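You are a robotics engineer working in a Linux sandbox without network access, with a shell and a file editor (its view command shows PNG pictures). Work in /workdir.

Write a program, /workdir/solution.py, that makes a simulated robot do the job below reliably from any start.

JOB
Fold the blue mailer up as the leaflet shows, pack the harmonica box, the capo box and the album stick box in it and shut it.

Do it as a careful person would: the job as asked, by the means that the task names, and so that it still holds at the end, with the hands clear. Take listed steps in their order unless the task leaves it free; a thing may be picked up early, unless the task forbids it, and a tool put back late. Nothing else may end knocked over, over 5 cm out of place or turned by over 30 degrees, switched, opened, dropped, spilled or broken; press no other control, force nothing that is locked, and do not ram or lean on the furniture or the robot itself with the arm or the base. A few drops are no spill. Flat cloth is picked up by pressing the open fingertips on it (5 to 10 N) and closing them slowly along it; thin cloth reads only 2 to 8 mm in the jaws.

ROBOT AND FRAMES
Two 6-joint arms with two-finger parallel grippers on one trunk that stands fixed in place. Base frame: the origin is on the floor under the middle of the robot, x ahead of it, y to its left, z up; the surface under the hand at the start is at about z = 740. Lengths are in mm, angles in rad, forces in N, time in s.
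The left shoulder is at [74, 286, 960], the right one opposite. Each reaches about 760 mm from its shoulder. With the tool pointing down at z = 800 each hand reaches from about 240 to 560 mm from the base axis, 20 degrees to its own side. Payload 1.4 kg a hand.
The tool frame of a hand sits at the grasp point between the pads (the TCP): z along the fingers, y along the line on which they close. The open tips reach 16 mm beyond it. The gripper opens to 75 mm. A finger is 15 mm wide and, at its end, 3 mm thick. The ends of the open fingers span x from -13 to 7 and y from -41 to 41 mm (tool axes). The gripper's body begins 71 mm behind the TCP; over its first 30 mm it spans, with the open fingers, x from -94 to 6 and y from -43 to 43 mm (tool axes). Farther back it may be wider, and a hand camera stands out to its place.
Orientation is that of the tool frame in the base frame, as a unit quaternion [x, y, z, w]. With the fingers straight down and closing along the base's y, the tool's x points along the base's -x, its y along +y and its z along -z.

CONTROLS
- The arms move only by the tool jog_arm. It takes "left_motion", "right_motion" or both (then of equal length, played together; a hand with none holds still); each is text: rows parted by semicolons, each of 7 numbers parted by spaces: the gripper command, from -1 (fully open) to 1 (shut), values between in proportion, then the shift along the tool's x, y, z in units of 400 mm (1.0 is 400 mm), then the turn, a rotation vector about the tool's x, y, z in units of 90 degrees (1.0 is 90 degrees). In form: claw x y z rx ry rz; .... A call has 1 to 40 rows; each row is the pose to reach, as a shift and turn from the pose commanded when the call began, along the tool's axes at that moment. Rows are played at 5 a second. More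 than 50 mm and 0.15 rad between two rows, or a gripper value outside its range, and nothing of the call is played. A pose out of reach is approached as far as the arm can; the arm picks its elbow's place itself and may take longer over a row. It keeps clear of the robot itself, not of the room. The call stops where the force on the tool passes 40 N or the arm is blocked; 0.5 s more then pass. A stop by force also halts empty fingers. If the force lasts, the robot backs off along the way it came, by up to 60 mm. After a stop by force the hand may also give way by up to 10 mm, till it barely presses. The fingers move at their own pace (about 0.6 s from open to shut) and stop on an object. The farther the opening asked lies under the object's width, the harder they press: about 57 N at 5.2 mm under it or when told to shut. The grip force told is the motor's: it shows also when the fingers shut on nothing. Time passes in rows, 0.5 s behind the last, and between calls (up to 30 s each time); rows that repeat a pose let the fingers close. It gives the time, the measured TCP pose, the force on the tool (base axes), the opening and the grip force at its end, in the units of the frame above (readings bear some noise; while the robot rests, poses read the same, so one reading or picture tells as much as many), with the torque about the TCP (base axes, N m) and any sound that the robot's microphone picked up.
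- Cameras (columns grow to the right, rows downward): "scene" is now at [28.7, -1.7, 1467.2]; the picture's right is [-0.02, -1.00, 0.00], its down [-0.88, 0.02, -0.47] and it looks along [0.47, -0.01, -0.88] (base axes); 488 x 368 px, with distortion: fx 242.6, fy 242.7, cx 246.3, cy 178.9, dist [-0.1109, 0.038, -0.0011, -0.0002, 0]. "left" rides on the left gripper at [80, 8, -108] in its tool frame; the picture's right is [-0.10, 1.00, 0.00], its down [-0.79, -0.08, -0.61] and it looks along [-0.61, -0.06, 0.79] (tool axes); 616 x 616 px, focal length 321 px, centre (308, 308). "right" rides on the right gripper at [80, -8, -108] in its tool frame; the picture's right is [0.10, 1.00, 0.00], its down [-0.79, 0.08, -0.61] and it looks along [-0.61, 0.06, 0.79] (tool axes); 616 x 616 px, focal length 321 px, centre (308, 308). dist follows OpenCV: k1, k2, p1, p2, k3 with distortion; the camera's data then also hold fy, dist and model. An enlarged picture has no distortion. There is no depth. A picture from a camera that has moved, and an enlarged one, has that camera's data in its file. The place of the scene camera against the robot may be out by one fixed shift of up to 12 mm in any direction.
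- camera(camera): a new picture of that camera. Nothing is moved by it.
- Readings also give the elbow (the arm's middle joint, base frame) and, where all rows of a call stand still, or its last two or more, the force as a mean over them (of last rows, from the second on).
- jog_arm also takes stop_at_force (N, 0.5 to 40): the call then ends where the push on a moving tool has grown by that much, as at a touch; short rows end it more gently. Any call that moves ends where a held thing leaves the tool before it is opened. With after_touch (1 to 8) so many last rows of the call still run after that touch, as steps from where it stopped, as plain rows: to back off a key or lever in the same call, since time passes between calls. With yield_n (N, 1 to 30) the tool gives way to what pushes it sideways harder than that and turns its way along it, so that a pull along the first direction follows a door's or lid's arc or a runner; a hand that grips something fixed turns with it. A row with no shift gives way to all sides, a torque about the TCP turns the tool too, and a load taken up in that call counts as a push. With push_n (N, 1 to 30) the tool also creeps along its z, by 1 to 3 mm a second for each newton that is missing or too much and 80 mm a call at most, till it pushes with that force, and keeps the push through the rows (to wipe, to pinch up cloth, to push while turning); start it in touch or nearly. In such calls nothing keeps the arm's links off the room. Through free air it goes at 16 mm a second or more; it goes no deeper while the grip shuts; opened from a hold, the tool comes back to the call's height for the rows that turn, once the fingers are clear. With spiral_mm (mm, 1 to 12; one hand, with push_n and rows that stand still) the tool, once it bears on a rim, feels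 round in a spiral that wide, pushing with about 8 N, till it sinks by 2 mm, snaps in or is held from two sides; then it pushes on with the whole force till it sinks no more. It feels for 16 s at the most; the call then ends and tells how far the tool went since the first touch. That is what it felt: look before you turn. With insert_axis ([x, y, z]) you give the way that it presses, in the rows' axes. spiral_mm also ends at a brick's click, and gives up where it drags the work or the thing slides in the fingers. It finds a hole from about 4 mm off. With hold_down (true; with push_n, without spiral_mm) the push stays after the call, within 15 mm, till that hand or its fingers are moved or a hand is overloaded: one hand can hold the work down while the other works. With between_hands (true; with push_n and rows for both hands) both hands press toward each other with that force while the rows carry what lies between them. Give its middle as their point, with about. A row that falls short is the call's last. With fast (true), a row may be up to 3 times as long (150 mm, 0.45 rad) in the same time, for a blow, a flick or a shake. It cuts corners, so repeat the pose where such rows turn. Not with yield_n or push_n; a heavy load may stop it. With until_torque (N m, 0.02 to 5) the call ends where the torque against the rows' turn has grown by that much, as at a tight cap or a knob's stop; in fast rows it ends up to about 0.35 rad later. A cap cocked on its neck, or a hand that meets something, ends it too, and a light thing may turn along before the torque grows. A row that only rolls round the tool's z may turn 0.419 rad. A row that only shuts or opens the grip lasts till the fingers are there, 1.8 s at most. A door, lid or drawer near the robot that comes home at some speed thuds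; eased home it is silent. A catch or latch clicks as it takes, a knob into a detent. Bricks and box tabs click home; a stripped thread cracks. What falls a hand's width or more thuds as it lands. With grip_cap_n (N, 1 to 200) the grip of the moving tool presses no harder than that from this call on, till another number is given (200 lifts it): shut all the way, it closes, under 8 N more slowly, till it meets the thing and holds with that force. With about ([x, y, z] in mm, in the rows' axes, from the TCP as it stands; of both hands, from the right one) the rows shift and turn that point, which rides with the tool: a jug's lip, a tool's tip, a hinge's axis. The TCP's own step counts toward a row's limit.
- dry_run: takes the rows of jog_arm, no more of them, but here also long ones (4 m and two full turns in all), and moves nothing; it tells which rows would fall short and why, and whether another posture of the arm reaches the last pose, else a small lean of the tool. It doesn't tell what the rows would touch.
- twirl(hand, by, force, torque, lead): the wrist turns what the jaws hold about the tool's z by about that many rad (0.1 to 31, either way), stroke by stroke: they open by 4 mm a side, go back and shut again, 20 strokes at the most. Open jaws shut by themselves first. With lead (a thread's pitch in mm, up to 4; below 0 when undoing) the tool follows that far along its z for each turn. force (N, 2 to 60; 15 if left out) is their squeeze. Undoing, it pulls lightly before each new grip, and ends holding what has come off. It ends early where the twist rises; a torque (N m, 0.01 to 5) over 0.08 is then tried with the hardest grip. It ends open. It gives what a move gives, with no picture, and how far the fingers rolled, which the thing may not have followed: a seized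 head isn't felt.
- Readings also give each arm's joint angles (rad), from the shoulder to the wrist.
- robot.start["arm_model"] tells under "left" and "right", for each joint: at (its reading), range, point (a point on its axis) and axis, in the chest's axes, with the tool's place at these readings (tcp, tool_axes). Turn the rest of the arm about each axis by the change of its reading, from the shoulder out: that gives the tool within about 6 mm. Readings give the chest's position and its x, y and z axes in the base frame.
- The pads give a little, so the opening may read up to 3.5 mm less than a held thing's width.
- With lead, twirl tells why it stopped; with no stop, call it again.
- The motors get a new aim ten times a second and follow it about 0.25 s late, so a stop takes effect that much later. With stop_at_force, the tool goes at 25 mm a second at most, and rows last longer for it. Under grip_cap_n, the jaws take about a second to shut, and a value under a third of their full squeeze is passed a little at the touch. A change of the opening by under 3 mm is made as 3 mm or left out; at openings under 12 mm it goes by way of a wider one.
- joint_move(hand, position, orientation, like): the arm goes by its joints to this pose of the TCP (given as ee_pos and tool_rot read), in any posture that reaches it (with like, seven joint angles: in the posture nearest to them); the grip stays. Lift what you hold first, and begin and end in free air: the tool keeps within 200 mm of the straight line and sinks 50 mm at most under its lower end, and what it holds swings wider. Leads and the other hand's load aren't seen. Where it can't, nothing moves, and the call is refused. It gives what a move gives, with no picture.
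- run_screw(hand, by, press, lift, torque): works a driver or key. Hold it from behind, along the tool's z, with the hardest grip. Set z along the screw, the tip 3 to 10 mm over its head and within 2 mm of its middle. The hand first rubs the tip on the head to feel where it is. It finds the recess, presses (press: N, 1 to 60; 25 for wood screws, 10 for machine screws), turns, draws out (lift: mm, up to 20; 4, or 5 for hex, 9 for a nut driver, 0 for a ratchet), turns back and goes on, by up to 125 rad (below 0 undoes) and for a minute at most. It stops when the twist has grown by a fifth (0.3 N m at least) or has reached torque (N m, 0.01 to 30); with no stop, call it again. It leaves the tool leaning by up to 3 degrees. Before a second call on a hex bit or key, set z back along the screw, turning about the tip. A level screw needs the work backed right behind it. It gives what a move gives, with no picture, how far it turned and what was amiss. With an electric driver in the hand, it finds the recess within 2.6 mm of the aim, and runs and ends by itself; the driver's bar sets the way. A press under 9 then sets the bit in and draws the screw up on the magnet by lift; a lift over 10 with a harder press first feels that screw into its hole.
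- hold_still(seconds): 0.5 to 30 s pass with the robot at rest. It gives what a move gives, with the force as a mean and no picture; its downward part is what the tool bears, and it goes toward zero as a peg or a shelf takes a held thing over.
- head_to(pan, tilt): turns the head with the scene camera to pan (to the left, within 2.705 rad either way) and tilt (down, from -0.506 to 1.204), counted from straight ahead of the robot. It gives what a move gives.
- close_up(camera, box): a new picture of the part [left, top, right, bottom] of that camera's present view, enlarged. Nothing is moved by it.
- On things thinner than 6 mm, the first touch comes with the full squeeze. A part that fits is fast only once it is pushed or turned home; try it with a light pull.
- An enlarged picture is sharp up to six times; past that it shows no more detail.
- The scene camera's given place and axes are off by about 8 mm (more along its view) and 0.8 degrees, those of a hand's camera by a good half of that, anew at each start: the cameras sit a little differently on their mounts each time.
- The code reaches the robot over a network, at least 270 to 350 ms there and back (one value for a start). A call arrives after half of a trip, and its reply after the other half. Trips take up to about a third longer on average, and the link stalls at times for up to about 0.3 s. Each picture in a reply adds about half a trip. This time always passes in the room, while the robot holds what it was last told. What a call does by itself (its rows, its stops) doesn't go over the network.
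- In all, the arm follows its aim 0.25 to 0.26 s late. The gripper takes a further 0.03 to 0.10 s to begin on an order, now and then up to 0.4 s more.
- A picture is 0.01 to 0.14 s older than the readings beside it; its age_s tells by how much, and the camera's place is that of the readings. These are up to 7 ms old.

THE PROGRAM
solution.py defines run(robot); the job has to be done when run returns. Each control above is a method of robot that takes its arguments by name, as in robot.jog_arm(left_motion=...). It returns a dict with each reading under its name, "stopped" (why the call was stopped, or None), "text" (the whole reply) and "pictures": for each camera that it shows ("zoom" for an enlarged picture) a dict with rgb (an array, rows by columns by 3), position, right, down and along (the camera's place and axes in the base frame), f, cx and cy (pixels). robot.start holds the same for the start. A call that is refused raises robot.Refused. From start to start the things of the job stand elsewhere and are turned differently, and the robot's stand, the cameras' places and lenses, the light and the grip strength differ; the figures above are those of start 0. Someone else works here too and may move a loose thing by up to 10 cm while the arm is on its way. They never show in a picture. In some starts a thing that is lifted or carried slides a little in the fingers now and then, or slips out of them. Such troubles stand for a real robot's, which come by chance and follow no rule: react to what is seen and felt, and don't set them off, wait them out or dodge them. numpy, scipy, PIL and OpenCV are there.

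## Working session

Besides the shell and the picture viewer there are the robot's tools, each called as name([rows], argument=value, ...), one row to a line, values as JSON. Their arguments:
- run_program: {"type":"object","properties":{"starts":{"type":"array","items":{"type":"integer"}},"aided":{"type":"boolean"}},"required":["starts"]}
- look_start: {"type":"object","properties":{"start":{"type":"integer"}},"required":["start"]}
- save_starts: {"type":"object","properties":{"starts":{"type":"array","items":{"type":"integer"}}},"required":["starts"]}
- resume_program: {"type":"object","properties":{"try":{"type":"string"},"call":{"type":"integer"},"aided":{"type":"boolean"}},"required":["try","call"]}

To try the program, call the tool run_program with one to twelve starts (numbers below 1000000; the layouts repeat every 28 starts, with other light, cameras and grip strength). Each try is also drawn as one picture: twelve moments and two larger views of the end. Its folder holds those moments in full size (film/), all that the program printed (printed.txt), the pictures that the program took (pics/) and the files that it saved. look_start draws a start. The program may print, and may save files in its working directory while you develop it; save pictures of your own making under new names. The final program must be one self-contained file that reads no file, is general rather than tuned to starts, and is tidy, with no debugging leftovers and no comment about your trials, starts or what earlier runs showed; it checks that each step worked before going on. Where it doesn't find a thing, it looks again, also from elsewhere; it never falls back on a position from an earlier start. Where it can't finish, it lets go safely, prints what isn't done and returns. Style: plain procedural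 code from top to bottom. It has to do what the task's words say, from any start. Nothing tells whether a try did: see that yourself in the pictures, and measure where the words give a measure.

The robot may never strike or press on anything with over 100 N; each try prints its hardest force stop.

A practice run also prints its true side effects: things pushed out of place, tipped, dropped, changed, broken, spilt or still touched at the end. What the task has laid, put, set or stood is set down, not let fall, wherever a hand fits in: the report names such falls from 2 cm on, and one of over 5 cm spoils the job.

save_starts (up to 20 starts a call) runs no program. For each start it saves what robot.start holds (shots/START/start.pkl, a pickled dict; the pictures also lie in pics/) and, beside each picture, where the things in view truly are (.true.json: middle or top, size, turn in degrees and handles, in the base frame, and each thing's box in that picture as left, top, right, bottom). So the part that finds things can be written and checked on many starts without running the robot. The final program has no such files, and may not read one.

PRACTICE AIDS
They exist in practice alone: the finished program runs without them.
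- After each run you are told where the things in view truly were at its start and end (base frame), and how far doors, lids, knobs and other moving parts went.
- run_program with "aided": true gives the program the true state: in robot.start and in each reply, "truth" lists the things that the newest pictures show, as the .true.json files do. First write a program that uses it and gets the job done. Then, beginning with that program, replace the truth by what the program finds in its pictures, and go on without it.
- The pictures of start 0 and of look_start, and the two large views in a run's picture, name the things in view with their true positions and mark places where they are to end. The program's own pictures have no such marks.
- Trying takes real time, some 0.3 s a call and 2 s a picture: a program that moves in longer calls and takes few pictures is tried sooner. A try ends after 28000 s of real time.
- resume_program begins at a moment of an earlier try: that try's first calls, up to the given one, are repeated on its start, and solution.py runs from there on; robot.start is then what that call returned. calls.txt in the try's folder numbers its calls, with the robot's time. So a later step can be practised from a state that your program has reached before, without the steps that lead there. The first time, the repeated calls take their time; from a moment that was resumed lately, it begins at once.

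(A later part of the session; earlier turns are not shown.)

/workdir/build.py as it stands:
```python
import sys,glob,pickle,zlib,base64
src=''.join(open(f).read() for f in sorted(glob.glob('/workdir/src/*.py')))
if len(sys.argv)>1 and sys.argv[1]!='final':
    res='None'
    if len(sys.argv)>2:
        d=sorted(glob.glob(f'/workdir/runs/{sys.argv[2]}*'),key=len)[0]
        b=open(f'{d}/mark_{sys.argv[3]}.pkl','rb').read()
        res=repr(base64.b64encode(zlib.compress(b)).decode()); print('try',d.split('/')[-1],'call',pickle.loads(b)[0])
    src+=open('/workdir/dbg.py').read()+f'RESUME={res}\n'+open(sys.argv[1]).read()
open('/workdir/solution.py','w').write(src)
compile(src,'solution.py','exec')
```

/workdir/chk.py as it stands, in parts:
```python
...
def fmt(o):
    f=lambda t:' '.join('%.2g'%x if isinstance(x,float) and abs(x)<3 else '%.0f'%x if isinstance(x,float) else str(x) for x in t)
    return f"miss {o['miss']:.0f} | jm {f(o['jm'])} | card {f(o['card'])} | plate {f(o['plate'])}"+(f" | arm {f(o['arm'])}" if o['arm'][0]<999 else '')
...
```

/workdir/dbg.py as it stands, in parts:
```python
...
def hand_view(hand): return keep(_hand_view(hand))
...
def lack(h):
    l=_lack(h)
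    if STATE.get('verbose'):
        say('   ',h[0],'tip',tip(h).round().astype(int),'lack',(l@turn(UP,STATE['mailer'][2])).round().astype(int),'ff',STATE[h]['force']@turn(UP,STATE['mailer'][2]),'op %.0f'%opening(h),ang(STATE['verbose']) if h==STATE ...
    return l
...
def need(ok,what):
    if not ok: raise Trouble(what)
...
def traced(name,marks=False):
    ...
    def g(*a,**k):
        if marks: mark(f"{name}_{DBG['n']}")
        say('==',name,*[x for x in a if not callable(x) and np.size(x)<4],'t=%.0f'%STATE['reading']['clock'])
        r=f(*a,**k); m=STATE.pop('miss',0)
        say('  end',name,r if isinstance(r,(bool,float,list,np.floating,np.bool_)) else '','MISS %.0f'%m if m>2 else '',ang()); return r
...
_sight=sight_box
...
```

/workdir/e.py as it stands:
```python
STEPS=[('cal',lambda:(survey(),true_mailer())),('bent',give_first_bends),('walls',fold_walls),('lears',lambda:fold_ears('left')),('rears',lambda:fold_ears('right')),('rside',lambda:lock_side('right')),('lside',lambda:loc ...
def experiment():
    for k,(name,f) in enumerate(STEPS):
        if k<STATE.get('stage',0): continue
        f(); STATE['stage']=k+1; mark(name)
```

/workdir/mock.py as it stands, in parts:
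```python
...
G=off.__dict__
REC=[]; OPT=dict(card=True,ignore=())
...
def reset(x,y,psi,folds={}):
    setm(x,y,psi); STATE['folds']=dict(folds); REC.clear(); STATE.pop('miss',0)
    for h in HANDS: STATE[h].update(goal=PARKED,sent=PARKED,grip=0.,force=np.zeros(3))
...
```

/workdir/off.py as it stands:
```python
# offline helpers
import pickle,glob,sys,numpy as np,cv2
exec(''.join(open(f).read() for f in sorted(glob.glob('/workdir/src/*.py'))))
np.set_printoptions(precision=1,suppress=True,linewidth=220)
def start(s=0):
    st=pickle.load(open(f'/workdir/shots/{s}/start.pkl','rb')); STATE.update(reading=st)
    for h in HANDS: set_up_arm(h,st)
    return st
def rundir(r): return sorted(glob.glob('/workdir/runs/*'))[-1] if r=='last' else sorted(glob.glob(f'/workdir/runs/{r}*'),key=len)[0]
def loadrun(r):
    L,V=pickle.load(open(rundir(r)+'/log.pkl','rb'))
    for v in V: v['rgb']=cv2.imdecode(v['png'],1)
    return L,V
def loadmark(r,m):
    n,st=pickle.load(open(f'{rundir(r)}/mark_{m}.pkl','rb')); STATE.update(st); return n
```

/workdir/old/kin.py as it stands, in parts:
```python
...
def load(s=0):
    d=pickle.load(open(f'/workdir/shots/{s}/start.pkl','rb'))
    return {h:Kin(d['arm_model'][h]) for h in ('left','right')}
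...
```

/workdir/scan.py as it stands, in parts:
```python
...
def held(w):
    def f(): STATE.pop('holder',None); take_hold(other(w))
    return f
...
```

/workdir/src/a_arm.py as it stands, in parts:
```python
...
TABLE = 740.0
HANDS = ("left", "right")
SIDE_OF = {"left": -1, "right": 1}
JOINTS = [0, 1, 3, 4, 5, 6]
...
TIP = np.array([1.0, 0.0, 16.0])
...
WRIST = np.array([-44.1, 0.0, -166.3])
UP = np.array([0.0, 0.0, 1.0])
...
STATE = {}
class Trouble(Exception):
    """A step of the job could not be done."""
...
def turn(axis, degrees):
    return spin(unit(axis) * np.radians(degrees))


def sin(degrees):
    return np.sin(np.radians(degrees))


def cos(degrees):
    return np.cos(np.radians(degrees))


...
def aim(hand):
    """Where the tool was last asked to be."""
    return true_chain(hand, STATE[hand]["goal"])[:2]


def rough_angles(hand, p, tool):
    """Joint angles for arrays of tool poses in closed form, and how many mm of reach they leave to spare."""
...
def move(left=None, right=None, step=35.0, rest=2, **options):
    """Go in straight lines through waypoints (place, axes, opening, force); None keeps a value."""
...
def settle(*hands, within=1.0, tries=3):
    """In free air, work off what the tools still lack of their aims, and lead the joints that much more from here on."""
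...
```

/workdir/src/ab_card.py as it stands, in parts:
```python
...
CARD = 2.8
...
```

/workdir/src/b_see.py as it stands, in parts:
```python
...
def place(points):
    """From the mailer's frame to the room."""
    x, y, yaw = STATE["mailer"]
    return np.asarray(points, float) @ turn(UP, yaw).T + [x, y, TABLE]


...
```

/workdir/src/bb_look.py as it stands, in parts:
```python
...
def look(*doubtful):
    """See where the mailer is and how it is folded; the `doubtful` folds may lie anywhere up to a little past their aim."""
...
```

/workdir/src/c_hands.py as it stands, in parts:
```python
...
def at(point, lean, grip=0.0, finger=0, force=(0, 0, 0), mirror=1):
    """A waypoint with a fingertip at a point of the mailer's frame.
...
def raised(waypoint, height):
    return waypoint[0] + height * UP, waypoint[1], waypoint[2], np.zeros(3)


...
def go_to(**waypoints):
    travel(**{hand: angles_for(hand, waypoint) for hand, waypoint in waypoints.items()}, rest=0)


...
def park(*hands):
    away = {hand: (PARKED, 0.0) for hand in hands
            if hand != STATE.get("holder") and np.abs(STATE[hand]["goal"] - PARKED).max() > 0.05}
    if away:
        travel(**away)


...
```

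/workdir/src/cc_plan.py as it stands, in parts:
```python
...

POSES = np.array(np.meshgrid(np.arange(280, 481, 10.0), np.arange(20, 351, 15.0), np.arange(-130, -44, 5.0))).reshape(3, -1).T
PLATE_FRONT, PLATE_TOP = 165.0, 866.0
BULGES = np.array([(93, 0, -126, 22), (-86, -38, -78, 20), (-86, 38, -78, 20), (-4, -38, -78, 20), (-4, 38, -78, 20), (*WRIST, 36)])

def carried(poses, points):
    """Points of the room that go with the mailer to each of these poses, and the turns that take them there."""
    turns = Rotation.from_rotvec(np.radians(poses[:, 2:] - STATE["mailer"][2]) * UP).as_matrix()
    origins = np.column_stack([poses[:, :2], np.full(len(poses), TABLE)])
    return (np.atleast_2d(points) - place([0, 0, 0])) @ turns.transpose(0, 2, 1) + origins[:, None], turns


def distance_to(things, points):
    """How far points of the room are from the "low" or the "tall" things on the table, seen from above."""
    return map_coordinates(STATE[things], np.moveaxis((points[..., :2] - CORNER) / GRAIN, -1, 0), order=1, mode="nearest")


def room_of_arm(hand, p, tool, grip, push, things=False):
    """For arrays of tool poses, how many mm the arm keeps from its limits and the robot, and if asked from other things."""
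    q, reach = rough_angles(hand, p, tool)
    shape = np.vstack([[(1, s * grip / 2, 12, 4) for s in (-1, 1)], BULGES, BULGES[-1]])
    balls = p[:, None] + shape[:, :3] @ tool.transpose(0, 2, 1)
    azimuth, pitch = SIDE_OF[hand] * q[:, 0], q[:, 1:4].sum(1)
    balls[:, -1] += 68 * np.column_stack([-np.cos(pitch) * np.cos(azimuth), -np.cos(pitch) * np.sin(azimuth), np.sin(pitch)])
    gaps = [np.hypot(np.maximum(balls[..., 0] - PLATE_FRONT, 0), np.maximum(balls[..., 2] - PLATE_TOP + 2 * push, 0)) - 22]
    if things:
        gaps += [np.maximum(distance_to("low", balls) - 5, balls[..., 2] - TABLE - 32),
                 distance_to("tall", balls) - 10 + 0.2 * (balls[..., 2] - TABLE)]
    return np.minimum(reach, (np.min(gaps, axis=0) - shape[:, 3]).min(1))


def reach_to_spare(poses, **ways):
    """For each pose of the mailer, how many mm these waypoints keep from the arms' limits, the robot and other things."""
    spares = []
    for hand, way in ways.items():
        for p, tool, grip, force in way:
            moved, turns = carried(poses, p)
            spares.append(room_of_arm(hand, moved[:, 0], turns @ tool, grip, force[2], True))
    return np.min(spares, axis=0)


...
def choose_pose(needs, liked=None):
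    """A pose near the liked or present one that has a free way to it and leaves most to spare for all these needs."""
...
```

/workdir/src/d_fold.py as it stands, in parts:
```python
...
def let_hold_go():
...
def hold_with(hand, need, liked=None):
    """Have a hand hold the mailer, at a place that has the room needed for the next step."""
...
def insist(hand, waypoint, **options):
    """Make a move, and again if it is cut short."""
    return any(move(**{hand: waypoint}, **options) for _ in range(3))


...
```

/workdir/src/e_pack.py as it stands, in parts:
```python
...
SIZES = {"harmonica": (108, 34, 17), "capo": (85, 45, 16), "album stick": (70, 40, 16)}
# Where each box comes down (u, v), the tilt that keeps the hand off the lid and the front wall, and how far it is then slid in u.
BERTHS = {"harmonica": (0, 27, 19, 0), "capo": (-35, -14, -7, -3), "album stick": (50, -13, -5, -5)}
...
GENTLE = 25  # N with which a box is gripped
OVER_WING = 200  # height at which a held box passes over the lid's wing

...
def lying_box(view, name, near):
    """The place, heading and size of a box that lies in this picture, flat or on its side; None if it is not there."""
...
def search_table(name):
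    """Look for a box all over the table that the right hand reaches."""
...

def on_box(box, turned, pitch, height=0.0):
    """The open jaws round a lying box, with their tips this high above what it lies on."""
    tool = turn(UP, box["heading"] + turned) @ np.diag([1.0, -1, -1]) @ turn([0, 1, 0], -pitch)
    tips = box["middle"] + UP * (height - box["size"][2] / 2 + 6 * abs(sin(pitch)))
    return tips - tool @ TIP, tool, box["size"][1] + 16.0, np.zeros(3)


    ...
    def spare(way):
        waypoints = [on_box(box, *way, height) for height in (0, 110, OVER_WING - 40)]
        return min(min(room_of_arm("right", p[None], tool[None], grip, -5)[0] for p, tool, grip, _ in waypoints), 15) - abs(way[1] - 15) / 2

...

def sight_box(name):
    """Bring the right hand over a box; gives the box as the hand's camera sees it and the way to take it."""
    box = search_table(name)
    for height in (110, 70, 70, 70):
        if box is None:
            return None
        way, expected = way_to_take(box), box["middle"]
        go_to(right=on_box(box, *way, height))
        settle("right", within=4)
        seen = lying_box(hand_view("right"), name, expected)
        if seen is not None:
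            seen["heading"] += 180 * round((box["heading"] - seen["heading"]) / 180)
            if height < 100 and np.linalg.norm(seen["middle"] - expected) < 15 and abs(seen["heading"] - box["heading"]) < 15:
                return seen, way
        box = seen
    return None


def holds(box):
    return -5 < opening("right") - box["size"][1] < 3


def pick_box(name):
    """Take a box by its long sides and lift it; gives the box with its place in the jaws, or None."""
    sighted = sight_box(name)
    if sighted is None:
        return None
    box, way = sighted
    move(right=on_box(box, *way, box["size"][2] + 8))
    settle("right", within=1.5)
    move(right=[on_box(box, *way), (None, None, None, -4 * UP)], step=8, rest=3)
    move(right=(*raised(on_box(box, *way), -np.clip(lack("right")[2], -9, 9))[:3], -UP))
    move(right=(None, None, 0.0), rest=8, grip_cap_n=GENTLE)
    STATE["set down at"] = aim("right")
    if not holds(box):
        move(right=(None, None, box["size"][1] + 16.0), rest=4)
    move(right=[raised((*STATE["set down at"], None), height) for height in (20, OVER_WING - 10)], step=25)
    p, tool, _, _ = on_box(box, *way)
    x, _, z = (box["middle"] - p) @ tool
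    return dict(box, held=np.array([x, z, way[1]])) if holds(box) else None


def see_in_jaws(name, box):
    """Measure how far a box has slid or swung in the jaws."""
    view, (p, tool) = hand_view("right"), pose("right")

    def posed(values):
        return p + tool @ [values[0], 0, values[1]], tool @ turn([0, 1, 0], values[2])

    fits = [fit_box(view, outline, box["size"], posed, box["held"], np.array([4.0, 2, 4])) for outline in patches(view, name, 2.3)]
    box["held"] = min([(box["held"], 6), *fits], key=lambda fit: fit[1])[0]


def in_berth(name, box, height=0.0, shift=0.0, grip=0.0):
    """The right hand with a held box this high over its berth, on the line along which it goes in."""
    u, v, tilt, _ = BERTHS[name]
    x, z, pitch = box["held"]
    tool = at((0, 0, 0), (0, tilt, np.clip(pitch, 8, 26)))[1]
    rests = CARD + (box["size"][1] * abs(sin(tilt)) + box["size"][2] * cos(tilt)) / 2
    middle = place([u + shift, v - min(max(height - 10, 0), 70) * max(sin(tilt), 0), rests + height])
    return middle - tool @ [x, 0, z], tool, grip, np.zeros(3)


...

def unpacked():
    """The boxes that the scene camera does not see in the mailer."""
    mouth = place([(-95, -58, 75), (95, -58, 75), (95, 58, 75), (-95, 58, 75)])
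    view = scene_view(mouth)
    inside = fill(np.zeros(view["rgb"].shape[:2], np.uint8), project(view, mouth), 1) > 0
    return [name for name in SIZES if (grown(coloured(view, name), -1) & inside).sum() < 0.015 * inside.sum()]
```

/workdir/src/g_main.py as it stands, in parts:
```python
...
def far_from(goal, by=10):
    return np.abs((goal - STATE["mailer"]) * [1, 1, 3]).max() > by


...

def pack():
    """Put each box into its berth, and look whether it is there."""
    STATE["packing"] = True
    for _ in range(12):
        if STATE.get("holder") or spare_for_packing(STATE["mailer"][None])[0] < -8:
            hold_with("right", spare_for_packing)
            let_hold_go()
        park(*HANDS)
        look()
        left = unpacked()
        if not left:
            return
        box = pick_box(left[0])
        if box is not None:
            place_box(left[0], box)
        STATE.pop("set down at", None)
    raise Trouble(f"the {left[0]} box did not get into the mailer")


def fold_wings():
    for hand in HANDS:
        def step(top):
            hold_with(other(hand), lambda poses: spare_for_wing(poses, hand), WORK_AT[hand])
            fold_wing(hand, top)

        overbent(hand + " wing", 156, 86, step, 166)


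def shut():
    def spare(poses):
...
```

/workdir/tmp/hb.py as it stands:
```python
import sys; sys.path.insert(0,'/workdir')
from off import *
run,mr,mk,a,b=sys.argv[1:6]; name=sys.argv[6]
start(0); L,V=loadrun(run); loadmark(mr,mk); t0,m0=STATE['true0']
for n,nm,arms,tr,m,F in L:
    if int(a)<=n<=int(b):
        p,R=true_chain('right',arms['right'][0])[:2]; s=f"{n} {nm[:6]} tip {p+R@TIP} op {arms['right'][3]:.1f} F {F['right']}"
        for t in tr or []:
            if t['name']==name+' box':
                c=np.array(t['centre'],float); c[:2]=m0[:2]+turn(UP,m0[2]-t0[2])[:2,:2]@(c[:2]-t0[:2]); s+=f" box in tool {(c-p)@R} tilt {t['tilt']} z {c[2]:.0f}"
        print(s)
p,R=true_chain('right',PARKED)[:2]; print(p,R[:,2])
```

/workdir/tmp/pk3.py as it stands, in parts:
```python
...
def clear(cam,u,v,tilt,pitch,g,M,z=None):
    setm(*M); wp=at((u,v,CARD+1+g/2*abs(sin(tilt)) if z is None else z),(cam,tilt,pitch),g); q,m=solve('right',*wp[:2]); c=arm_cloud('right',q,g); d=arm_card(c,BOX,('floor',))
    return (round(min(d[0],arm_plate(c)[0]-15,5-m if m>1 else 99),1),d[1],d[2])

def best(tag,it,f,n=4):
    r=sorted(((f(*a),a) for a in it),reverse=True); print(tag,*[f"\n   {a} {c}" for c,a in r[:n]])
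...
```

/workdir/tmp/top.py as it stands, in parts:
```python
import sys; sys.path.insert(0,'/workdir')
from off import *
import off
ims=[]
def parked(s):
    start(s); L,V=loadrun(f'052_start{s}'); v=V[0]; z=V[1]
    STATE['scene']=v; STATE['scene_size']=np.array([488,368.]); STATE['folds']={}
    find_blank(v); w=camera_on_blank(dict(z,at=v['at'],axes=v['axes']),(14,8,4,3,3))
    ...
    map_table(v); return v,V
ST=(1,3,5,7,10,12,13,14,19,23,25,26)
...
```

```bash
cd /workdir && python3 - <<'E'
s=open('src/cc_plan.py').read()
a=s.index('def room_of_arm'); b=s.index('def reach_to_spare')
s=s[:a]+'''def hand_balls(hand, p, tool, grip):
    """For arrays of tool poses, the mm of reach to spare and balls that cover the hand; the last three are its wrist's motor."""
    q, reach = rough_angles(hand, p, tool)
    shape = np.vstack([[(1, s * grip / 2, 12, 4) for s in (-1, 1)], BULGES, [(*WRIST, 36)] * 3])
    centres = p[:, None] + shape[:, :3] @ tool.transpose(0, 2, 1)
    azimuth, pitch = SIDE_OF[hand] * q[:, 0], q[:, 1:4].sum(1)
    outward = np.column_stack([-np.cos(pitch) * np.cos(azimuth), -np.cos(pitch) * np.sin(azimuth), np.sin(pitch)])
    centres[:, -2:] += outward[:, None] * [[34], [68]]
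    return reach, centres, shape[:, 3]


def room_of_arm(hand, p, tool, grip, push, things=False):
    """For arrays of tool poses, how many mm the arm keeps from its limits and the robot, and if asked from other things."""
    reach, balls, radii = hand_balls(hand, p, tool, grip)
    gaps = [np.hypot(np.maximum(balls[..., 0] - PLATE_FRONT, 0), np.maximum(balls[..., 2] - PLATE_TOP + 2 * push, 0)) - 22]
    if things:
        gaps += [np.maximum(distance_to("low", balls) - 5, balls[..., 2] - TABLE - 32),
                 distance_to("tall", balls) - 10 + 0.2 * (balls[..., 2] - TABLE)]
    return np.minimum(reach, (np.min(gaps, axis=0) - radii).min(1))


def off_lid(poses, centres, radii):
    """For each pose of the mailer, how many mm balls in the room keep from its upright lid and wings."""
    origins = np.column_stack([poses[:, :2], np.full(len(poses), TABLE)])
    u, v, z = np.moveaxis((centres - origins[:, None]) @ Rotation.from_rotvec(np.radians(poses[:, 2:]) * UP).as_matrix(), 2, 0)
    gaps = [np.linalg.norm([np.maximum(np.abs(u) - half, 0), v - 59, np.maximum(z - top, 0)], axis=0) for half, top in ((90, 253), (155, 170))]
    return (np.minimum(*gaps) - radii).min(1)


'''+s[b:]
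s=s.replace('''BULGES = np.array([(93, 0, -126, 22), (-86, -38, -78, 20), (-86, 38, -78, 20), (-4, -38, -78, 20), (-4, 38, -78, 20), (*WRIST, 36)])''',
'''BULGES = np.array([(93, 0, -126, 22), *((x, y, -78, 20) for x in (-86, -45, -4) for y in (-38, 0, 38) if y or x != -45)])''')
s=s.replace("np.arange(20, 351, 15.0)","np.arange(20, 351, 15.0)")
open('src/cc_plan.py','w').write(s)

s=open('src/e_pack.py').read()
a=s.index('# Where each box comes'); b=s.index('CUBE =')
s=s[:a]+'''# Where each box comes down (u, v), and the tilt that keeps the hand off the lid and the front wall there.
BERTHS = {"harmonica": (0, 30, 21), "capo": (-39, -14, -6), "album stick": (46, -13, -4)}
'''+s[b:]
s=s.replace("OVER_WING = 200","OVER_WING = 180")
a=s.index('def on_box'); b=s.index('def holds')
s=s[:a]+'''def on_box(box, way, height=0.0):
    """The open jaws round a lying box, with their tips this high above what it lies on."""
    turned, tilt, pitch = way
    tool = turn(UP, box["heading"] + turned) @ np.diag([1.0, -1, -1]) @ turn([1, 0, 0], tilt) @ turn([0, 1, 0], -pitch)
    grip = box["size"][1] + 16.0 - abs(tilt) / 3
    tips = box["middle"] + UP * (height - box["size"][2] / 2 + 6 * abs(sin(pitch)) + grip / 2 * abs(sin(tilt)))
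    return tips - tool @ TIP, tool, grip, np.zeros(3)


def way_to_take(box):
    """From which end and with what tilt and pitch the right hand gets at a box best."""
    ways = np.array([(turned, tilt, pitch) for turned in (0, 180) for tilt in (0, -6, 6, -12, 12) for pitch in range(-20, 31, 5)])
    spares = [room_of_arm("right", *map(np.array, zip(*(on_box(box, way, height)[:2] for way in ways))), 60, -2) for height in (0, 70)]
    return ways[(3 * np.minimum(np.min(spares, axis=0), 8) - np.abs(ways - [0, 0, 15]) @ [0, 1.5, 0.5]).argmax()]


def sight_box(name, box):
    """Bring the right hand over a box; gives the box as the hand's camera sees it and the way to take it."""
    for height in (110, 70, 70, 70):
        way, expected = way_to_take(box), box["middle"]
        go_to(right=on_box(box, way, height))
        settle("right", within=4)
        seen = lying_box(hand_view("right"), name, expected)
        if seen is None:
            return None
        seen["heading"] += 180 * round((box["heading"] - seen["heading"]) / 180)
        if height < 100 and np.linalg.norm(seen["middle"] - expected) < 15 and abs(seen["heading"] - box["heading"]) < 15:
            return seen, way
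        box = seen
    return None


'''+s[b:]
a=s.index('def pick_box'); b=s.index('def see_in_jaws')
s=s[:a]+'''def pick_box(box, way):
    """Take a box by its long sides and lift it; notes its place in the jaws and tells whether it is held."""
    move(right=on_box(box, way, box["size"][2] + 8))
    settle("right", within=1.5)
    move(right=[on_box(box, way), (None, None, None, -4 * UP)], step=8, rest=3)
    move(right=(*raised(on_box(box, way), -np.clip(lack("right")[2], -9, 9))[:3], -UP))
    move(right=(None, None, 0.0), rest=8, grip_cap_n=GENTLE)
    STATE["set down at"] = aim("right")
    if not holds(box):
        move(right=(None, None, box["size"][1] + 16.0), rest=4)
    move(right=[raised((*STATE["set down at"], None), height) for height in (20, OVER_WING)], step=25)
    p, tool, _, _ = on_box(box, way)
    x, _, z = (box["middle"] - p) @ tool
    box["held"] = np.array([x, z, way[2]])
    return holds(box)


'''+s[b:]
a=s.index('def in_berth'); b=s.index('def unpacked')
s=s[:a]+'''def in_berth(name, box, height=0.0, grip=0.0):
    """The right hand with the middle of a held box this high over where it would rest, on the line along which it goes in."""
    u, v, tilt = BERTHS[name]
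    x, z, pitch = box["held"]
    tool = at((0, 0, 0), (0, tilt, np.clip(pitch, 13, 22)))[1]
    rests = CARD + (box["size"][1] * abs(sin(tilt)) + box["size"][2] * cos(tilt)) / 2
    middle = place([np.interp(height, [110, OVER_WING], [u, 175]), v - np.clip(height - 10, 0, 70) * max(sin(tilt), 0), rests + height])
    return middle - tool @ [x, 0, z], tool, grip, np.zeros(3)


def spare_for_packing(poses, name, box):
    """What taking a box from where it lies and putting it into its berth leave to spare."""
    way = [in_berth(name, dict(box, held=(0, 10, 15)), height) for height in (0, 40, 110, OVER_WING)]
    spares = [reach_to_spare(poses, right=way)]
    for p, tool, grip, _ in way[:2]:
        moved, turns = carried(poses, p)
        _, centres, radii = hand_balls("right", moved[:, 0], turns @ tool, grip)
        spares.append(off_lid(poses, centres[:, -3:], radii[-3:] - 4))
    taking = way_to_take(box)
    for p, tool, grip, _ in (on_box(box, taking, height) for height in (0, 45, 90, 135)):
        spares.append(off_lid(poses, *hand_balls("right", p[None], tool[None], grip)[1:]) - 8)
    return np.min(spares, axis=0)


def place_box(name, box):
    """Carry a held box over its berth, set it down there and let go."""
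    go_to(right=in_berth(name, box, OVER_WING))
    before = STATE["mailer"]
    look()
    if far_from(before, 25):
        go_to(right=in_berth(name, box, OVER_WING))
    insist("right", in_berth(name, box, 110), step=25)
    see_in_jaws(name, box)
    # A box that hangs askew meets the floor with one end, and swings level in the eased grip.
    askew = box["size"][0] / 2 * abs(sin(box["held"][2] - np.clip(box["held"][2], 13, 22)))
    for height in (85 + askew, 25 + askew, 8 + askew):
        insist("right", in_berth(name, box, height), step=12)
        settle("right", within=1.5 + height / 20, tries=2)
    if holds(box):
        insist("right", [in_berth(name, box, 8 + askew), in_berth(name, box), (None, None, None, -3 * UP)], step=4, rest=4, grip_cap_n=9)
    wide = box["size"][1] + 7.0
    move(right=(None, None, wide, np.zeros(3)), rest=4, grip_cap_n=200)
    move(right=[in_berth(name, box, height, wide) for height in (10, 25, 80, 110)], step=12, rest=0)
    move(right=in_berth(name, box, OVER_WING, wide), rest=0)


'''+s[b:]
open('src/e_pack.py','w').write(s)

s=open('src/g_main.py').read()
a=s.index('def pack'); b=s.index('def fold_wings')
s=s[:a]+'''def pack():
    """Put each box into its berth, and look whether it is there."""
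    STATE["packing"] = True
    for _ in range(14):
        park(*HANDS)
        look()
        left = unpacked()
        if not left:
            return
        let_hold_go()
        lying = {name: box for name in left if (box := search_table(name))}
        if not lying:
            continue
        name, box = next(iter(lying.items()))
        if spare_for_packing(STATE["mailer"][None], name, box)[0] < 2:
            needs = [lambda poses, name=name: spare_for_packing(poses, name, lying[name]) for name in lying]
            needs = needs if choose_pose(needs)[1] > 4 else needs[:1]
            if far_from(choose_pose(needs)[0]):
                hold_with("right", lambda poses: np.min([need(poses) for need in needs], axis=0))
                let_hold_go()
                look()
        sighted = sight_box(name, box)
        if sighted and pick_box(*sighted):
            place_box(name, sighted[0])
        STATE.pop("set down at", None)
    raise Trouble(f"the {left[0]} box did not get into the mailer")


'''+s[b:]
open('src/g_main.py','w').write(s)
s=open('dbg.py').read()
s=s.replace("def sight_box(name):\n    r=_sight(name)","def sight_box(name,box):\n    r=_sight(name,box)").replace("if not callable(x) and np.size(x)<4]","if not callable(x) and not isinstance(x,dict) and np.size(x)<4]")
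open('dbg.py','w').write(s)
E
cat > tmp/mk3.py <<'E'
# packing over all layouts' boards, with the real finder replaced
import sys,time,json; sys.path.insert(0,'/workdir'); sys.path.insert(0,'/workdir/tmp')
from mock import *
import mock
from top import parked,ST
G['look']=lambda *a,**k:None; G['pinch']=lambda *a:True; G['motors']=G['joints']
G['holds']=lambda b:True; G['see_in_jaws']=lambda *a:None
BOX={'front':88,'back':88,'left wing':2}
for s_ in HANDS: BOX.update({f'{s_} {p}':90 for p in ('outer','top','inner','front ear','back ear')})
_pl=G['place_box']
def job(s):
    j=G['joints']; G['joints']=G['motors']=lambda h:np.array(STATE['reading'][h+'_joint angles'])[JOINTS]
    v,V=parked(s if s in ST else 26); G['joints']=G['motors']=j; reset(440,95,0,BOX); STATE.pop('holder',0); out=[f'start {s}']
    T=json.load(open(glob.glob(f'/workdir/shots/{s}/**/*scene*.true.json',recursive=True)[0])); T=T if isinstance(T,list) else T['things']
    B={t['name'][:-4]:dict(middle=np.array(t['centre'],float),heading=t['yaw'],size=SIZES[t['name'][:-4]]) for t in T if t['name'][:-4] in SIZES}
    G['search_table']=lambda n:dict(B[n]); G['lying_box']=lambda v,n,e:dict(B[n]); G['hand_view']=lambda h:None; G['unpacked']=lambda:[n for n in SIZES if n in B]
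    def pl(n,b):
        _pl(n,b); G['park']('right'); M=STATE['mailer']; out[0]+=f" {n[0]}({M[0]:.0f},{M[1]:.0f},{M[2]+90:.0f}) {way_to_take(b)[1:]} {spare_for_packing(M[None],n,b)[0]:.0f}"; B.pop(n)
        for r in REC:
            if r['w'].split(':')[0] in ('take_hold','carry','let_hold_go','press_down'): continue
            if r['miss']>4 or (r['card'][0]<2.5 and r['card'][2] not in('table','floor')) or r['plate'][0]<15: out.append(f"   {n[:4]} {r['w']} {fmt(r)[:70]}")
        REC.clear()
    G['place_box']=pl
    try: G['pack']()
    except Trouble as e: out.append('   TROUBLE '+str(e))
    return '\n'.join(out[:4])
from multiprocessing import Pool
with Pool(2) as p:
    for r in p.imap(job,eval(sys.argv[1])): print(r,flush=True)
E
time python3 tmp/mk3.py "ST+(11,16,18,24,27)" 2>&1 | cut -c1-130
```

```text
start 1 h(440,95,0) [ 0 15] 21 c(340,95,-20) [ 0 15] 6 a(340,95,-20) [ 0 15] 7
start 3 h(440,95,0) [ 0 15] 21 c(390,50,-30) [ 0 15] 9 a(390,50,-30) [ 0 10] 10
start 5 h(440,95,0) [  0 -10] 21 c(390,50,-30) [ 0 15] 9 a(390,50,-30) [ 0 15] 10
start 7 h(440,95,0) [ 0 15] 21 c(390,50,-30) [ 0 15] 9 a(390,50,-30) [ 0 15] 10
start 10 h(440,95,0) [ 0 15] 21 c(390,50,-30) [ 0 15] 9 a(390,50,-30) [ 0 15] 10
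start 12 h(440,95,0) [  0 -15] 21 c(390,50,-30) [ 0 15] 9 a(390,50,-30) [ 0 15] 10
start 13 h(440,95,0) [ 0 15] 21 c(360,80,-25) [ 0 15] 6 a(360,80,-25) [ 12 -10] 11
start 14 h(440,95,0) [0 5] 21 c(390,50,-30) [ 0 -5] 9 a(390,50,-30) [  0 -10] 11
start 19 h(440,95,0) [ 0 10] 21 c(340,95,-20) [ 0 10] 6 a(340,95,-20) [0 5] 8
start 23 h(440,95,0) [ 0 15] 21 c(390,50,-30) [ 0 15] 9 a(390,50,-30) [ 0 15] 10
start 25 h(440,95,0) [ 0 15] 21 c(320,110,-10) [ 0 15] -1 a(340,110,-20) [ 0 15] 9
start 26 h(440,95,0) [ 0 15] 21 c(340,95,-20) [ 0 15] 2 a(340,95,-20) [ 0 15] 8
   albu pick_box:1654 miss 11 | jm 0.04 4 | card 51 fing table | plate 218 elb | arm 428 bod
start 11 h(440,95,0) [ 0 15] 15 c(340,95,-20) [ 0 15] 6 a(340,95,-20) [ 0 15] 8
start 16 h(440,95,0) [ 0 15] 21 c(310,125,-5) [ 0 15] -5 a(340,140,-20) [0 0] 12
start 18 h(440,95,0) [ 0 15] 21 c(340,95,-20) [ 0 15] 6 a(340,95,-20) [ 0 15] 8
start 24 h(440,95,0) [ 0 15] 21 c(340,95,-20) [ 0 15] 6 a(340,95,-20) [ 0 10] 7
start 27 h(440,95,0) [ 0 15] 21 c(340,95,-20) [ 0 15] 6 a(340,95,-20) [ 0 15] 8
real	1m21.013s
user	2m23.301s
sys	0m10.428s
```

```bash
cd /workdir && python3 build.py e.py 062 lside
```

```text
try 062_start0 call 525
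```

resume_program(try="062_start0", call=525, aided=true)

```text
start 0: the program ran to its end; ended at 1443 s after 155 calls; force stops 0; side effects: band mailer lid is still touched; band mailer flap is still touched; picture: runs/063_start0/film.png
truly, at the start (base frame, mm): blue mailer middle [405.0, 129.0, 741.0], turned -77.0 degrees; harmonica box middle [435.0, -346.0, 756.0], turned 162.0 degrees; blue mailer inside top [409.0, 130.0, 743.0], turned -77.0 degrees; capo box middle [457.0, -277.0, 756.0], turned 162.0 degrees; album stick box middle [479.0, -209.0, 756.0], turned 162.0 degrees; blue mailer front wall middle [312.0, 107.0, 741.0], turned to 0.0 degrees (shut 90.0, open 0.0); blue mailer right front ear middle [342.0, -15.0, 741.0], turned to -0.0 degrees (shut 90.0, open 0.0); order board middle [457.0, -277.0, 744.0], turned 162.0 degrees; blue mailer right inner wall middle [455.0, -84.0, 741.0], turned to 0.0 degrees (shut 90.0, open 0.0); blue mailer right wall top middle [446.0, -46.0, 741.0], turned to 0.0 degrees (shut 90.0, open 0.0); blue mailer left front ear middle [284.0, 231.0, 741.0], turned to -0.0 degrees (shut 90.0, open 0.0); blue mailer right outer wall middle [437.0, -7.0, 741.0], turned to -0.0 degrees (shut 90.0, open 0.0); blue mailer left outer wall middle [373.0, 265.0, 741.0], turned to -0.0 degrees (shut 90.0, open 0.0); blue mailer back wall middle [498.0, 151.0, 741.0], turned to -0.0 degrees (shut 90.0, open 0.0); blue mailer right back ear middle [525.0, 28.0, 741.0], turned to 0.0 degrees (shut 90.0, open 0.0); blue mailer left wall top middle [364.0, 304.0, 741.0], turned to 0.0 degrees (shut 90.0, open 0.0)
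truly, at the end (base frame, mm): blue mailer middle [295.0, 219.0, 782.0], turned -127.0 degrees; harmonica box middle [292.0, 222.0, 793.0], turned -127.0 degrees; blue mailer inside top [297.0, 218.0, 786.0], turned -127.0 degrees; capo box middle [291.0, 266.0, 764.0], turned -127.0 degrees; album stick box middle [235.0, 195.0, 762.0], turned -127.0 degrees; blue mailer lid middle [244.0, 258.0, 895.0], turned to 22.9 degrees (shut 90.0, open 0.0); blue mailer back wall middle [307.0, 209.0, 849.0], turned to 91.1 degrees (shut 90.0, open 0.0); blue mailer right lid wing middle [171.0, 163.0, 895.0], turned to -1.2 degrees (shut 90.0, open 0.0); blue mailer right back ear middle [233.0, 140.0, 829.0], turned to 89.8 degrees (shut 90.0, open 0.0); blue mailer right wall top middle [194.0, 171.0, 834.0], turned to 88.7 degrees (shut 90.0, open 0.0); blue mailer right inner wall middle [216.0, 158.0, 808.0], turned to 90.7 degrees (shut 90.0, open 0.0); blue mailer right outer wall middle [212.0, 152.0, 808.0], turned to 90.2 degrees (shut 90.0, open 0.0); blue mailer tuck flap middle [177.0, 309.0, 927.0], turned to 0.8 degrees (shut 90.0, open 0.0); blue mailer front wall middle [241.0, 260.0, 766.0], turned to 89.5 degrees (shut 90.0, open 0.0); blue mailer left back ear middle [354.0, 299.0, 830.0], turned to 89.5 degrees (shut 90.0, open 0.0); blue mailer left wall top middle [315.0, 330.0, 834.0], turned to 89.4 degrees (shut 90.0, open 0.0)
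truly, parts that move: blue mailer front wall turns from 90 (shut) to 0 (open) degrees: 0 at the start, 0 to 90.7 on the way, 89.5 at the end; blue mailer right front ear turns from 90 (shut) to 0 (open) degrees: -0 at the start, -0 to 89.9 on the way, 89.8 at the end; blue mailer right inner wall turns from 90 (shut) to 0 (open) degrees: 0 at the start, 0 to 90.7 on the way, 90.7 at the end; blue mailer right wall top turns from 90 (shut) to 0 (open) degrees: 0 at the start, 0 to 89.1 on the way, 88.7 at the end; blue mailer left front ear turns from 90 (shut) to 0 (open) degrees: -0 at the start, -0 to 91.2 on the way, 89.5 at the end; blue mailer right outer wall turns from 90 (shut) to 0 (open) degrees: -0 at the start, -0 to 90.3 on the way, 90.2 at the end; blue mailer left outer wall turns from 90 (shut) to 0 (open) degrees: -0 at the start, -0 to 90.4 on the way, 89.6 at the end; blue mailer back wall turns from 90 (shut) to 0 (open) degrees: -0 at the start, -0 to 91.1 on the way, 91.1 at the end
)
    ~~~~^^^^^^
  File "solution.py", line 230, in send
    reply = call("jog_arm", **motions, **options)
  File "solution.py", line 2089, in call
    r=_call2(name,**kw)
  File "solution.py", line 2007, in call
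    r = _call(name, **kw); DBG['n'] += 1
  File "solution.py", line 73, in call
    reply = getattr(STATE["robot"], name)(**arguments)
           ~~~~~~~~~~~~^^
Refused: row 1 steps farther than a row can; nothing moved
```

```bash
cd /workdir; grep -v STOP runs/063_start0/out.txt | grep -v '^ *\(File\|~\|\^\)' | cut -c1-170 | head -70 | grep -v -e '== unp' -e '== sight' -e 'end sight'
```

```text
[527] look q=0.0 (442,87,-2) err [ 2.3  0.  -0.1] lid=-1+3
[528]   end unpacked ['harmonica', 'capo', 'album stick']  bw=89 fw=89 lfe=90 liw=90 lwt=90 rbe=90 rfe=90 riw=91 row=90 rwt=89 | off [ 0 -2  0] tilt 0
[543] sighted [436.4   1.1  15.5] 73.9 harm [434   1  16] y74 t0 | capo [365  20  16] y74 t0 | albu [296  39  16] y74 t0
[543] == pick_box [ 0  0 15] t=1197
[550]   end pick_box True  lwt=90 rbe=90 rfe=90 riw=91 row=90 rwt=89 | off [-1 -2  0] tilt 0
[550] == place_box harmonica t=1212
[552] look q=0.0 (441,88,-1) err [ 1.4 -0.2  0.2] lid=-1+2
[554] held [-0.8  9.3 15. ] -> [-0.8  9.3 15. ] op 33.1 harm [ -2   2 119] y1 t20 | capo [365  19  16] y74 t0 | albu [297  39  16] y74 t0
[567]   end place_box   bw=89 fw=89 rbe=90 rfe=90 riw=91 row=90 rwt=89
[567] placed harm [-1 38 11] y-0 t0 | capo [365  19  16] y74 t0 | albu [297  39  16] y74 t0
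[569] look q=0.0 (442,88,-1) err [2.2 0.  0.1] lid=-0+2
[570]   end unpacked ['capo', 'album stick']  lbe=90 lfe=90 liw=90 low=90 lwt=90 | off [ 0 -2  0] tilt 0
[572] == take_hold right t=1248
[573] look q=0.0 (443,88,-2) err [2.3 0.1 0. ] lid=-0+2
[586]   end take_hold   bw=89 fw=89 lfe=90 liw=90 rbe=90 rfe=90 riw=91 row=90 rwt=89 | off [ 0 -2  0] tilt 0
[587] look q=0.0 (443,88,-1) err [ 2.3 -0.4  0.6] lid=-0+2
[587] == carry right [ 370.   35. -120.] t=1275
[592]   end carry   bw=89 fw=89 lfe=90 liw=90 rbe=90 rfe=90 riw=91 row=90 rwt=89 | off [ 0 -3  0] tilt 0
[594] look q=0.1 (370,36,-29) err [ 1.4 -1.2  0.4] lid=-0+3
[599] look q=0.1 (369,36,-29) err [ 0.9 -1.   0.2] lid=-0+4
[607] sighted [233.3 228.4  15. ] -78.0 harm [ 0 37 11] y-0 t0 | capo [233 226  16] y-78 t0 | albu [163 211  16] y-78 t0
[607] == pick_box [ 0  0 15] t=1308
[615]   end pick_box True  bw=90 rbe=90 rfe=90 riw=91 row=90 rwt=89
[615] == place_box capo t=1324
[617] look q=0.2 (369,36,-29) err [ 1.2 -1.2  0.5] lid=1+3
[619] held [-0.7  9.8 15. ] -> [-2.5 14.9 16.9] op 43.5 harm [ 0 36 11] y-0 t0 | capo [-42 -13 124] y1 t5 | albu [164 210  16] y-78 t0
[630]   end place_box   bw=90 fw=89 lwt=89 rbe=90 rfe=90 riw=91 row=90 rwt=89
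[630] placed harm [ 0 36 11] y-0 t0 | capo [-35 -13  11] y-0 t0 | albu [164 210  16] y-78 t0
[632] look q=0.1 (369,36,-29) err [ 1.5 -1.1  0.1] lid=1+3
[633]   end unpacked ['album stick']  lfe=90 lwt=89
[642] sighted [163.7 211.9  15. ] -78.7 harm [ 0 36 11] y-0 t0 | capo [-35 -14  11] y-0 t0 | albu [163 211  16] y-78 t0
[642] == pick_box [ 0  0 15] t=1370
[649]   end pick_box True  bw=90 rbe=90 rfe=90 riw=91 row=90 rwt=89
[649] == place_box album stick t=1384
[651] look q=0.1 (370,35,-29) err [ 1.8 -1.4  0.4] lid=1+3
[653] held [-0.7  9.8 15. ] -> [-0.9 18.5 14.6] op 38.0 harm [ 0 36 11] y-0 t0 | capo [-35 -14  11] y-0 t0 | albu [ 46 -13 111] y1 t4
[660]   end place_box   bw=90 fw=89 lwt=89 rbe=90 rfe=90 riw=91 row=90 rwt=89 | off [ 0 -2  0] tilt 0
[660] placed harm [ 0 36 11] y-0 t0 | capo [-35 -14  11] y-0 t0 | albu [ 49 -14  11] y1 t0
[662] look q=0.1 (369,36,-29) err [ 1.5 -1.1  0.1] lid=1+3
[663]   end unpacked []  lfe=90 lwt=89
[663] MARK packed
[663] == take_hold right t=1410
[664] look q=0.1 (369,36,-29) err [ 1.5 -1.1  0.1] lid=1+3
[673] look q=21.2 (379,38,-31) err [  98.5 -102.9   43.6] lid=2+20
[674] look q=1.7 (283,138,-67) err [ 2.2 -3.2  7.2] lid=2+5
[678]   >> right hand out of reach, approached as far as the arm can: row 1 (row 1: the arm would meet the robot's body; short by 19.0 mm and 0.052 rad)
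[679] Traceback (most recent call last):
    experiment()
    f(); STATE['stage']=k+1; mark(name)
    overbent(hand + " wing", 156, 86, step, 166)
    step(top)
    hold_with(other(hand), lambda poses: spare_for_wing(poses, hand), WORK_AT[hand])
    take_hold(hand)
    r=f(*a,**k); m=STATE.pop('miss',0)
    settle(hand, within=2)
    send(rows)
    reply = call("jog_arm", **motions, **options)
    r=_call2(name,**kw)
    r = _call(name, **kw); DBG['n'] += 1
    reply = getattr(STATE["robot"], name)(**arguments)
```

View /workdir/runs/063_start0/film.png

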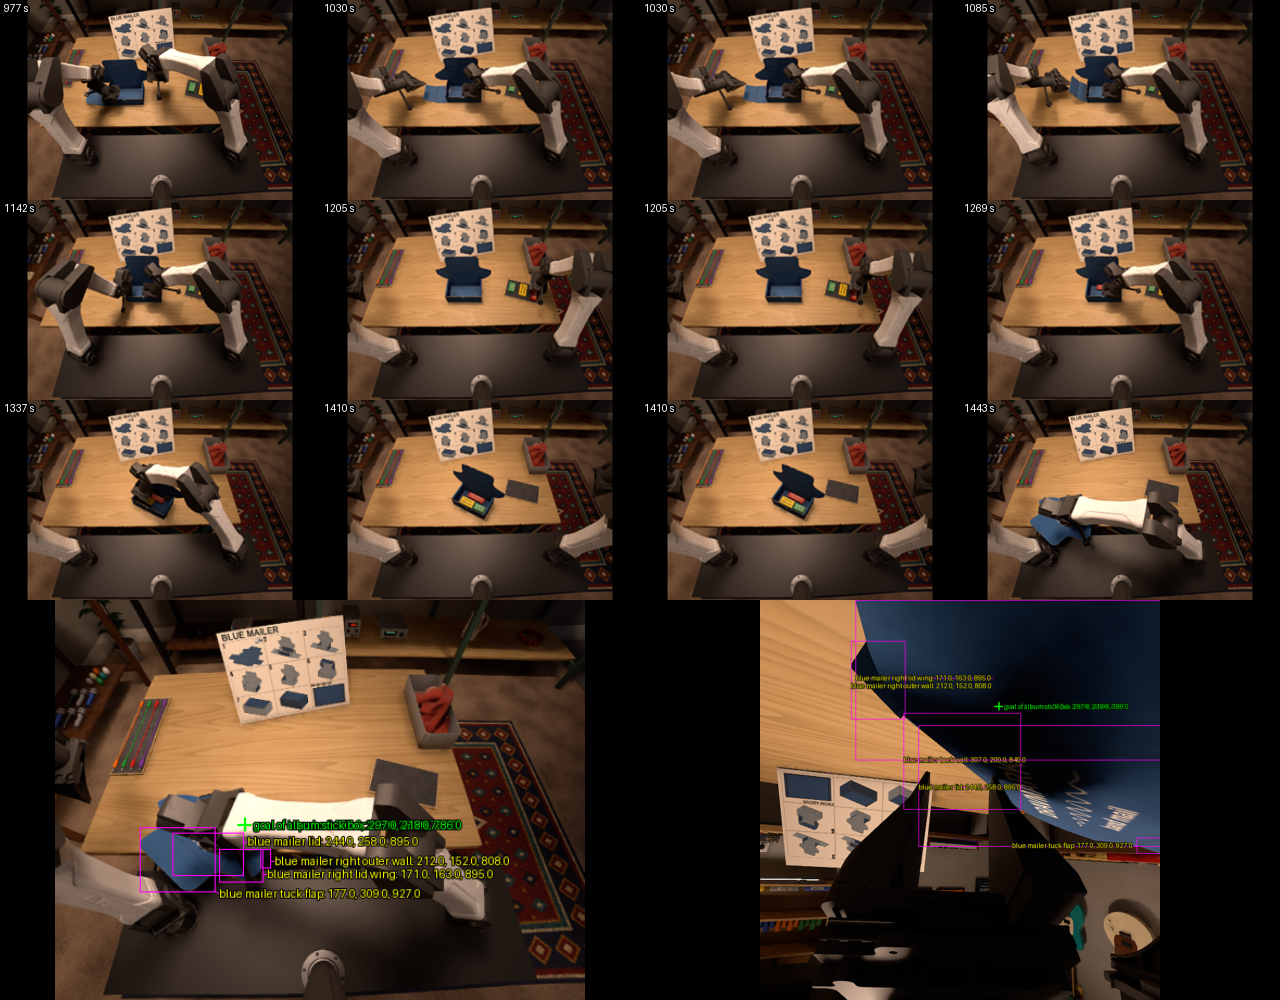

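```bash
cd /workdir && python3 tmp/hb.py 063 063 packed 644 660 "album stick" | cut -c1-140 | grep box; python3 tmp/hb.py 063 063 packed 546 567 harmonica | cut -c1-140| grep box | sed -n '1~2p'; python3 - <<'E'
from off import *
L,V=loadrun('063'); ims=[v['rgb'] for v in V if 'hand' in v]
print([v['n'] for v in V if 'hand' in v])
ims=[cv2.resize(v['rgb'],(400,400)) for v in V if 'hand' in v and v['n'] in (554,619,653)]
cv2.imwrite('tmp/m.png',(255*(np.hstack(ims)/255.)**.7).astype('uint8')[...,::-1])
E
```

```text
644 jog_ar tip [ 476.4 -210.6  773.4] op 56.0 F [-0.1 -0.3 -1. ] box in tool [ 9.6 -0.1 31.7] tilt 0 z 756
645 jog_ar tip [ 473.9 -210.8  773.1] op 56.0 F [ 2.2  0.3 -0.8] box in tool [ 7.2  0.8 32. ] tilt 0 z 756
646 jog_ar tip [ 471.1 -211.3  749.5] op 55.7 F [-0.5 -0.6  5.2] box in tool [-1.4  2.1  9.9] tilt 0 z 756
647 jog_ar tip [ 470.8 -211.3  749. ] op 56.0 F [-0.4 -0.6  3.3] box in tool [-1.7  2.3  9.4] tilt 0 z 756
648 jog_ar tip [ 470.9 -211.4  749. ] op 38.3 F [ 0.1  0.1 -0. ] box in tool [-2.   1.4  9.5] tilt 0 z 756
649 jog_ar tip [ 472.5 -210.   927.5] op 38.3 F [ 0.3 -0.3 -0.9] box in tool [-2.6  0.2 10.2] tilt 0 z 934
650 jog_ar tip [ 271.3 -110.8  929.5] op 38.3 F [1.7 1.1 0.1] box in tool [-0.6 -0.7 15.9] tilt 4 z 930
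651 close_ tip [ 271.3 -110.8  929.5] op 38.3 F [1.7 1.1 0.1] box in tool [-1.7 -1.1 17.2] tilt 3 z 929
652 jog_ar tip [334.7   0.6 851.2] op 38.0 F [-1.4 -1.5 -0.4] box in tool [-0.3 -0.6 16.5] tilt 4 z 851
653 camera tip [334.7   0.6 851.2] op 38.0 F [-1.4 -1.5 -0.4] box in tool [-0.3 -0.6 16.5] tilt 4 z 851
654 jog_ar tip [333.6  -1.9 834.2] op 38.0 F [0.2 0.  0.1] box in tool [-0.4  0.4 16.6] tilt 4 z 834
655 jog_ar tip [334.2  -0.6 780.2] op 38.0 F [-0.1 -0.3  0.3] box in tool [-0.3 -0.1 16.5] tilt 3 z 780
656 jog_ar tip [334.4  -0.8 761.3] op 38.0 F [ 0.2 -0.2  0.7] box in tool [-0.3  0.1 16.7] tilt 3 z 761
657 jog_ar tip [333.1  -1.2 752.4] op 38.6 F [-0.   0.3  5. ] box in tool [ 0.1 -0.4 16.6] tilt 3 z 752
658 jog_ar tip [333.5  -1.5 750.1] op 47.6 F [0.2 0.4 0.4] box in tool [-0.3  0.2 15.4] tilt 0 z 751
659 jog_ar tip [335.7   0.4 866.1] op 47.6 F [ 0.7  0.2 -0.8] box in tool [ 32.3  -6.6 126.5] tilt 0 z 751
660 jog_ar tip [ 275.1 -110.5  942.9] op 47.6 F [0.3 0.7 1.1] box in tool [-65.6  -6.6 234.9] tilt 0 z 751
546 jog_ar tip [ 431.3 -349.1  773.1] op 50.2 F [ 1.1 -0.3 -0.5] box in tool [ 7.9  1.6 31.8] tilt 0 z 756
548 jog_ar tip [ 427.9 -348.5  749.1] op 50.2 F [ 0.7 -0.2  2.1] box in tool [-1.6  2.2  9.6] tilt 0 z 756
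550 jog_ar tip [ 429.6 -347.8  929.7] op 33.1 F [-0.1 -0.4 -1.3] box in tool [-2.3  1.6  9.3] tilt 0 z 937
552 close_ tip [439.5 -87.2 932.4] op 33.1 F [ 0.7  0.6 -0.7] box in tool [-5.  -1.2 10.8] tilt 21 z 939
554 camera tip [444.4  86.5 852.8] op 33.1 F [-2.2 -2.7 -1.3] box in tool [-4.3 -0.1 10.5] tilt 20 z 859
556 jog_ar tip [446.   87.9 828.2] op 33.1 F [ 0.2  1.1 -1.2] box in tool [-4.3 -1.   9.1] tilt 21 z 836
558 jog_ar tip [466.2  85.2 772.3] op 33.1 F [-2.7 -2.7 -0.3] box in tool [-4.2 -0.8  9.2] tilt 21 z 780
560 jog_ar tip [468.5  87.  777.2] op 33.1 F [-0.   0.1 -0.3] box in tool [-4.1 -1.2 10.3] tilt 21 z 784
562 jog_ar tip [476.4  90.6 760.7] op 33.1 F [-2.  -1.6 -0.3] box in tool [-3.9 -0.6  9.5] tilt 22 z 768
564 jog_ar tip [472.2  84.3 749.7] op 33.3 F [-0.4  0.3  4.7] box in tool [-4.9 -1.6 10.1] tilt 21 z 757
566 jog_ar tip [450.2  87.4 864. ] op 41.2 F [ 1.4  0.4 -0.4] box in tool [ 29.5  15.4 127.9] tilt 0 z 751
[539, 543, 554, 603, 607, 619, 638, 642, 653]
```

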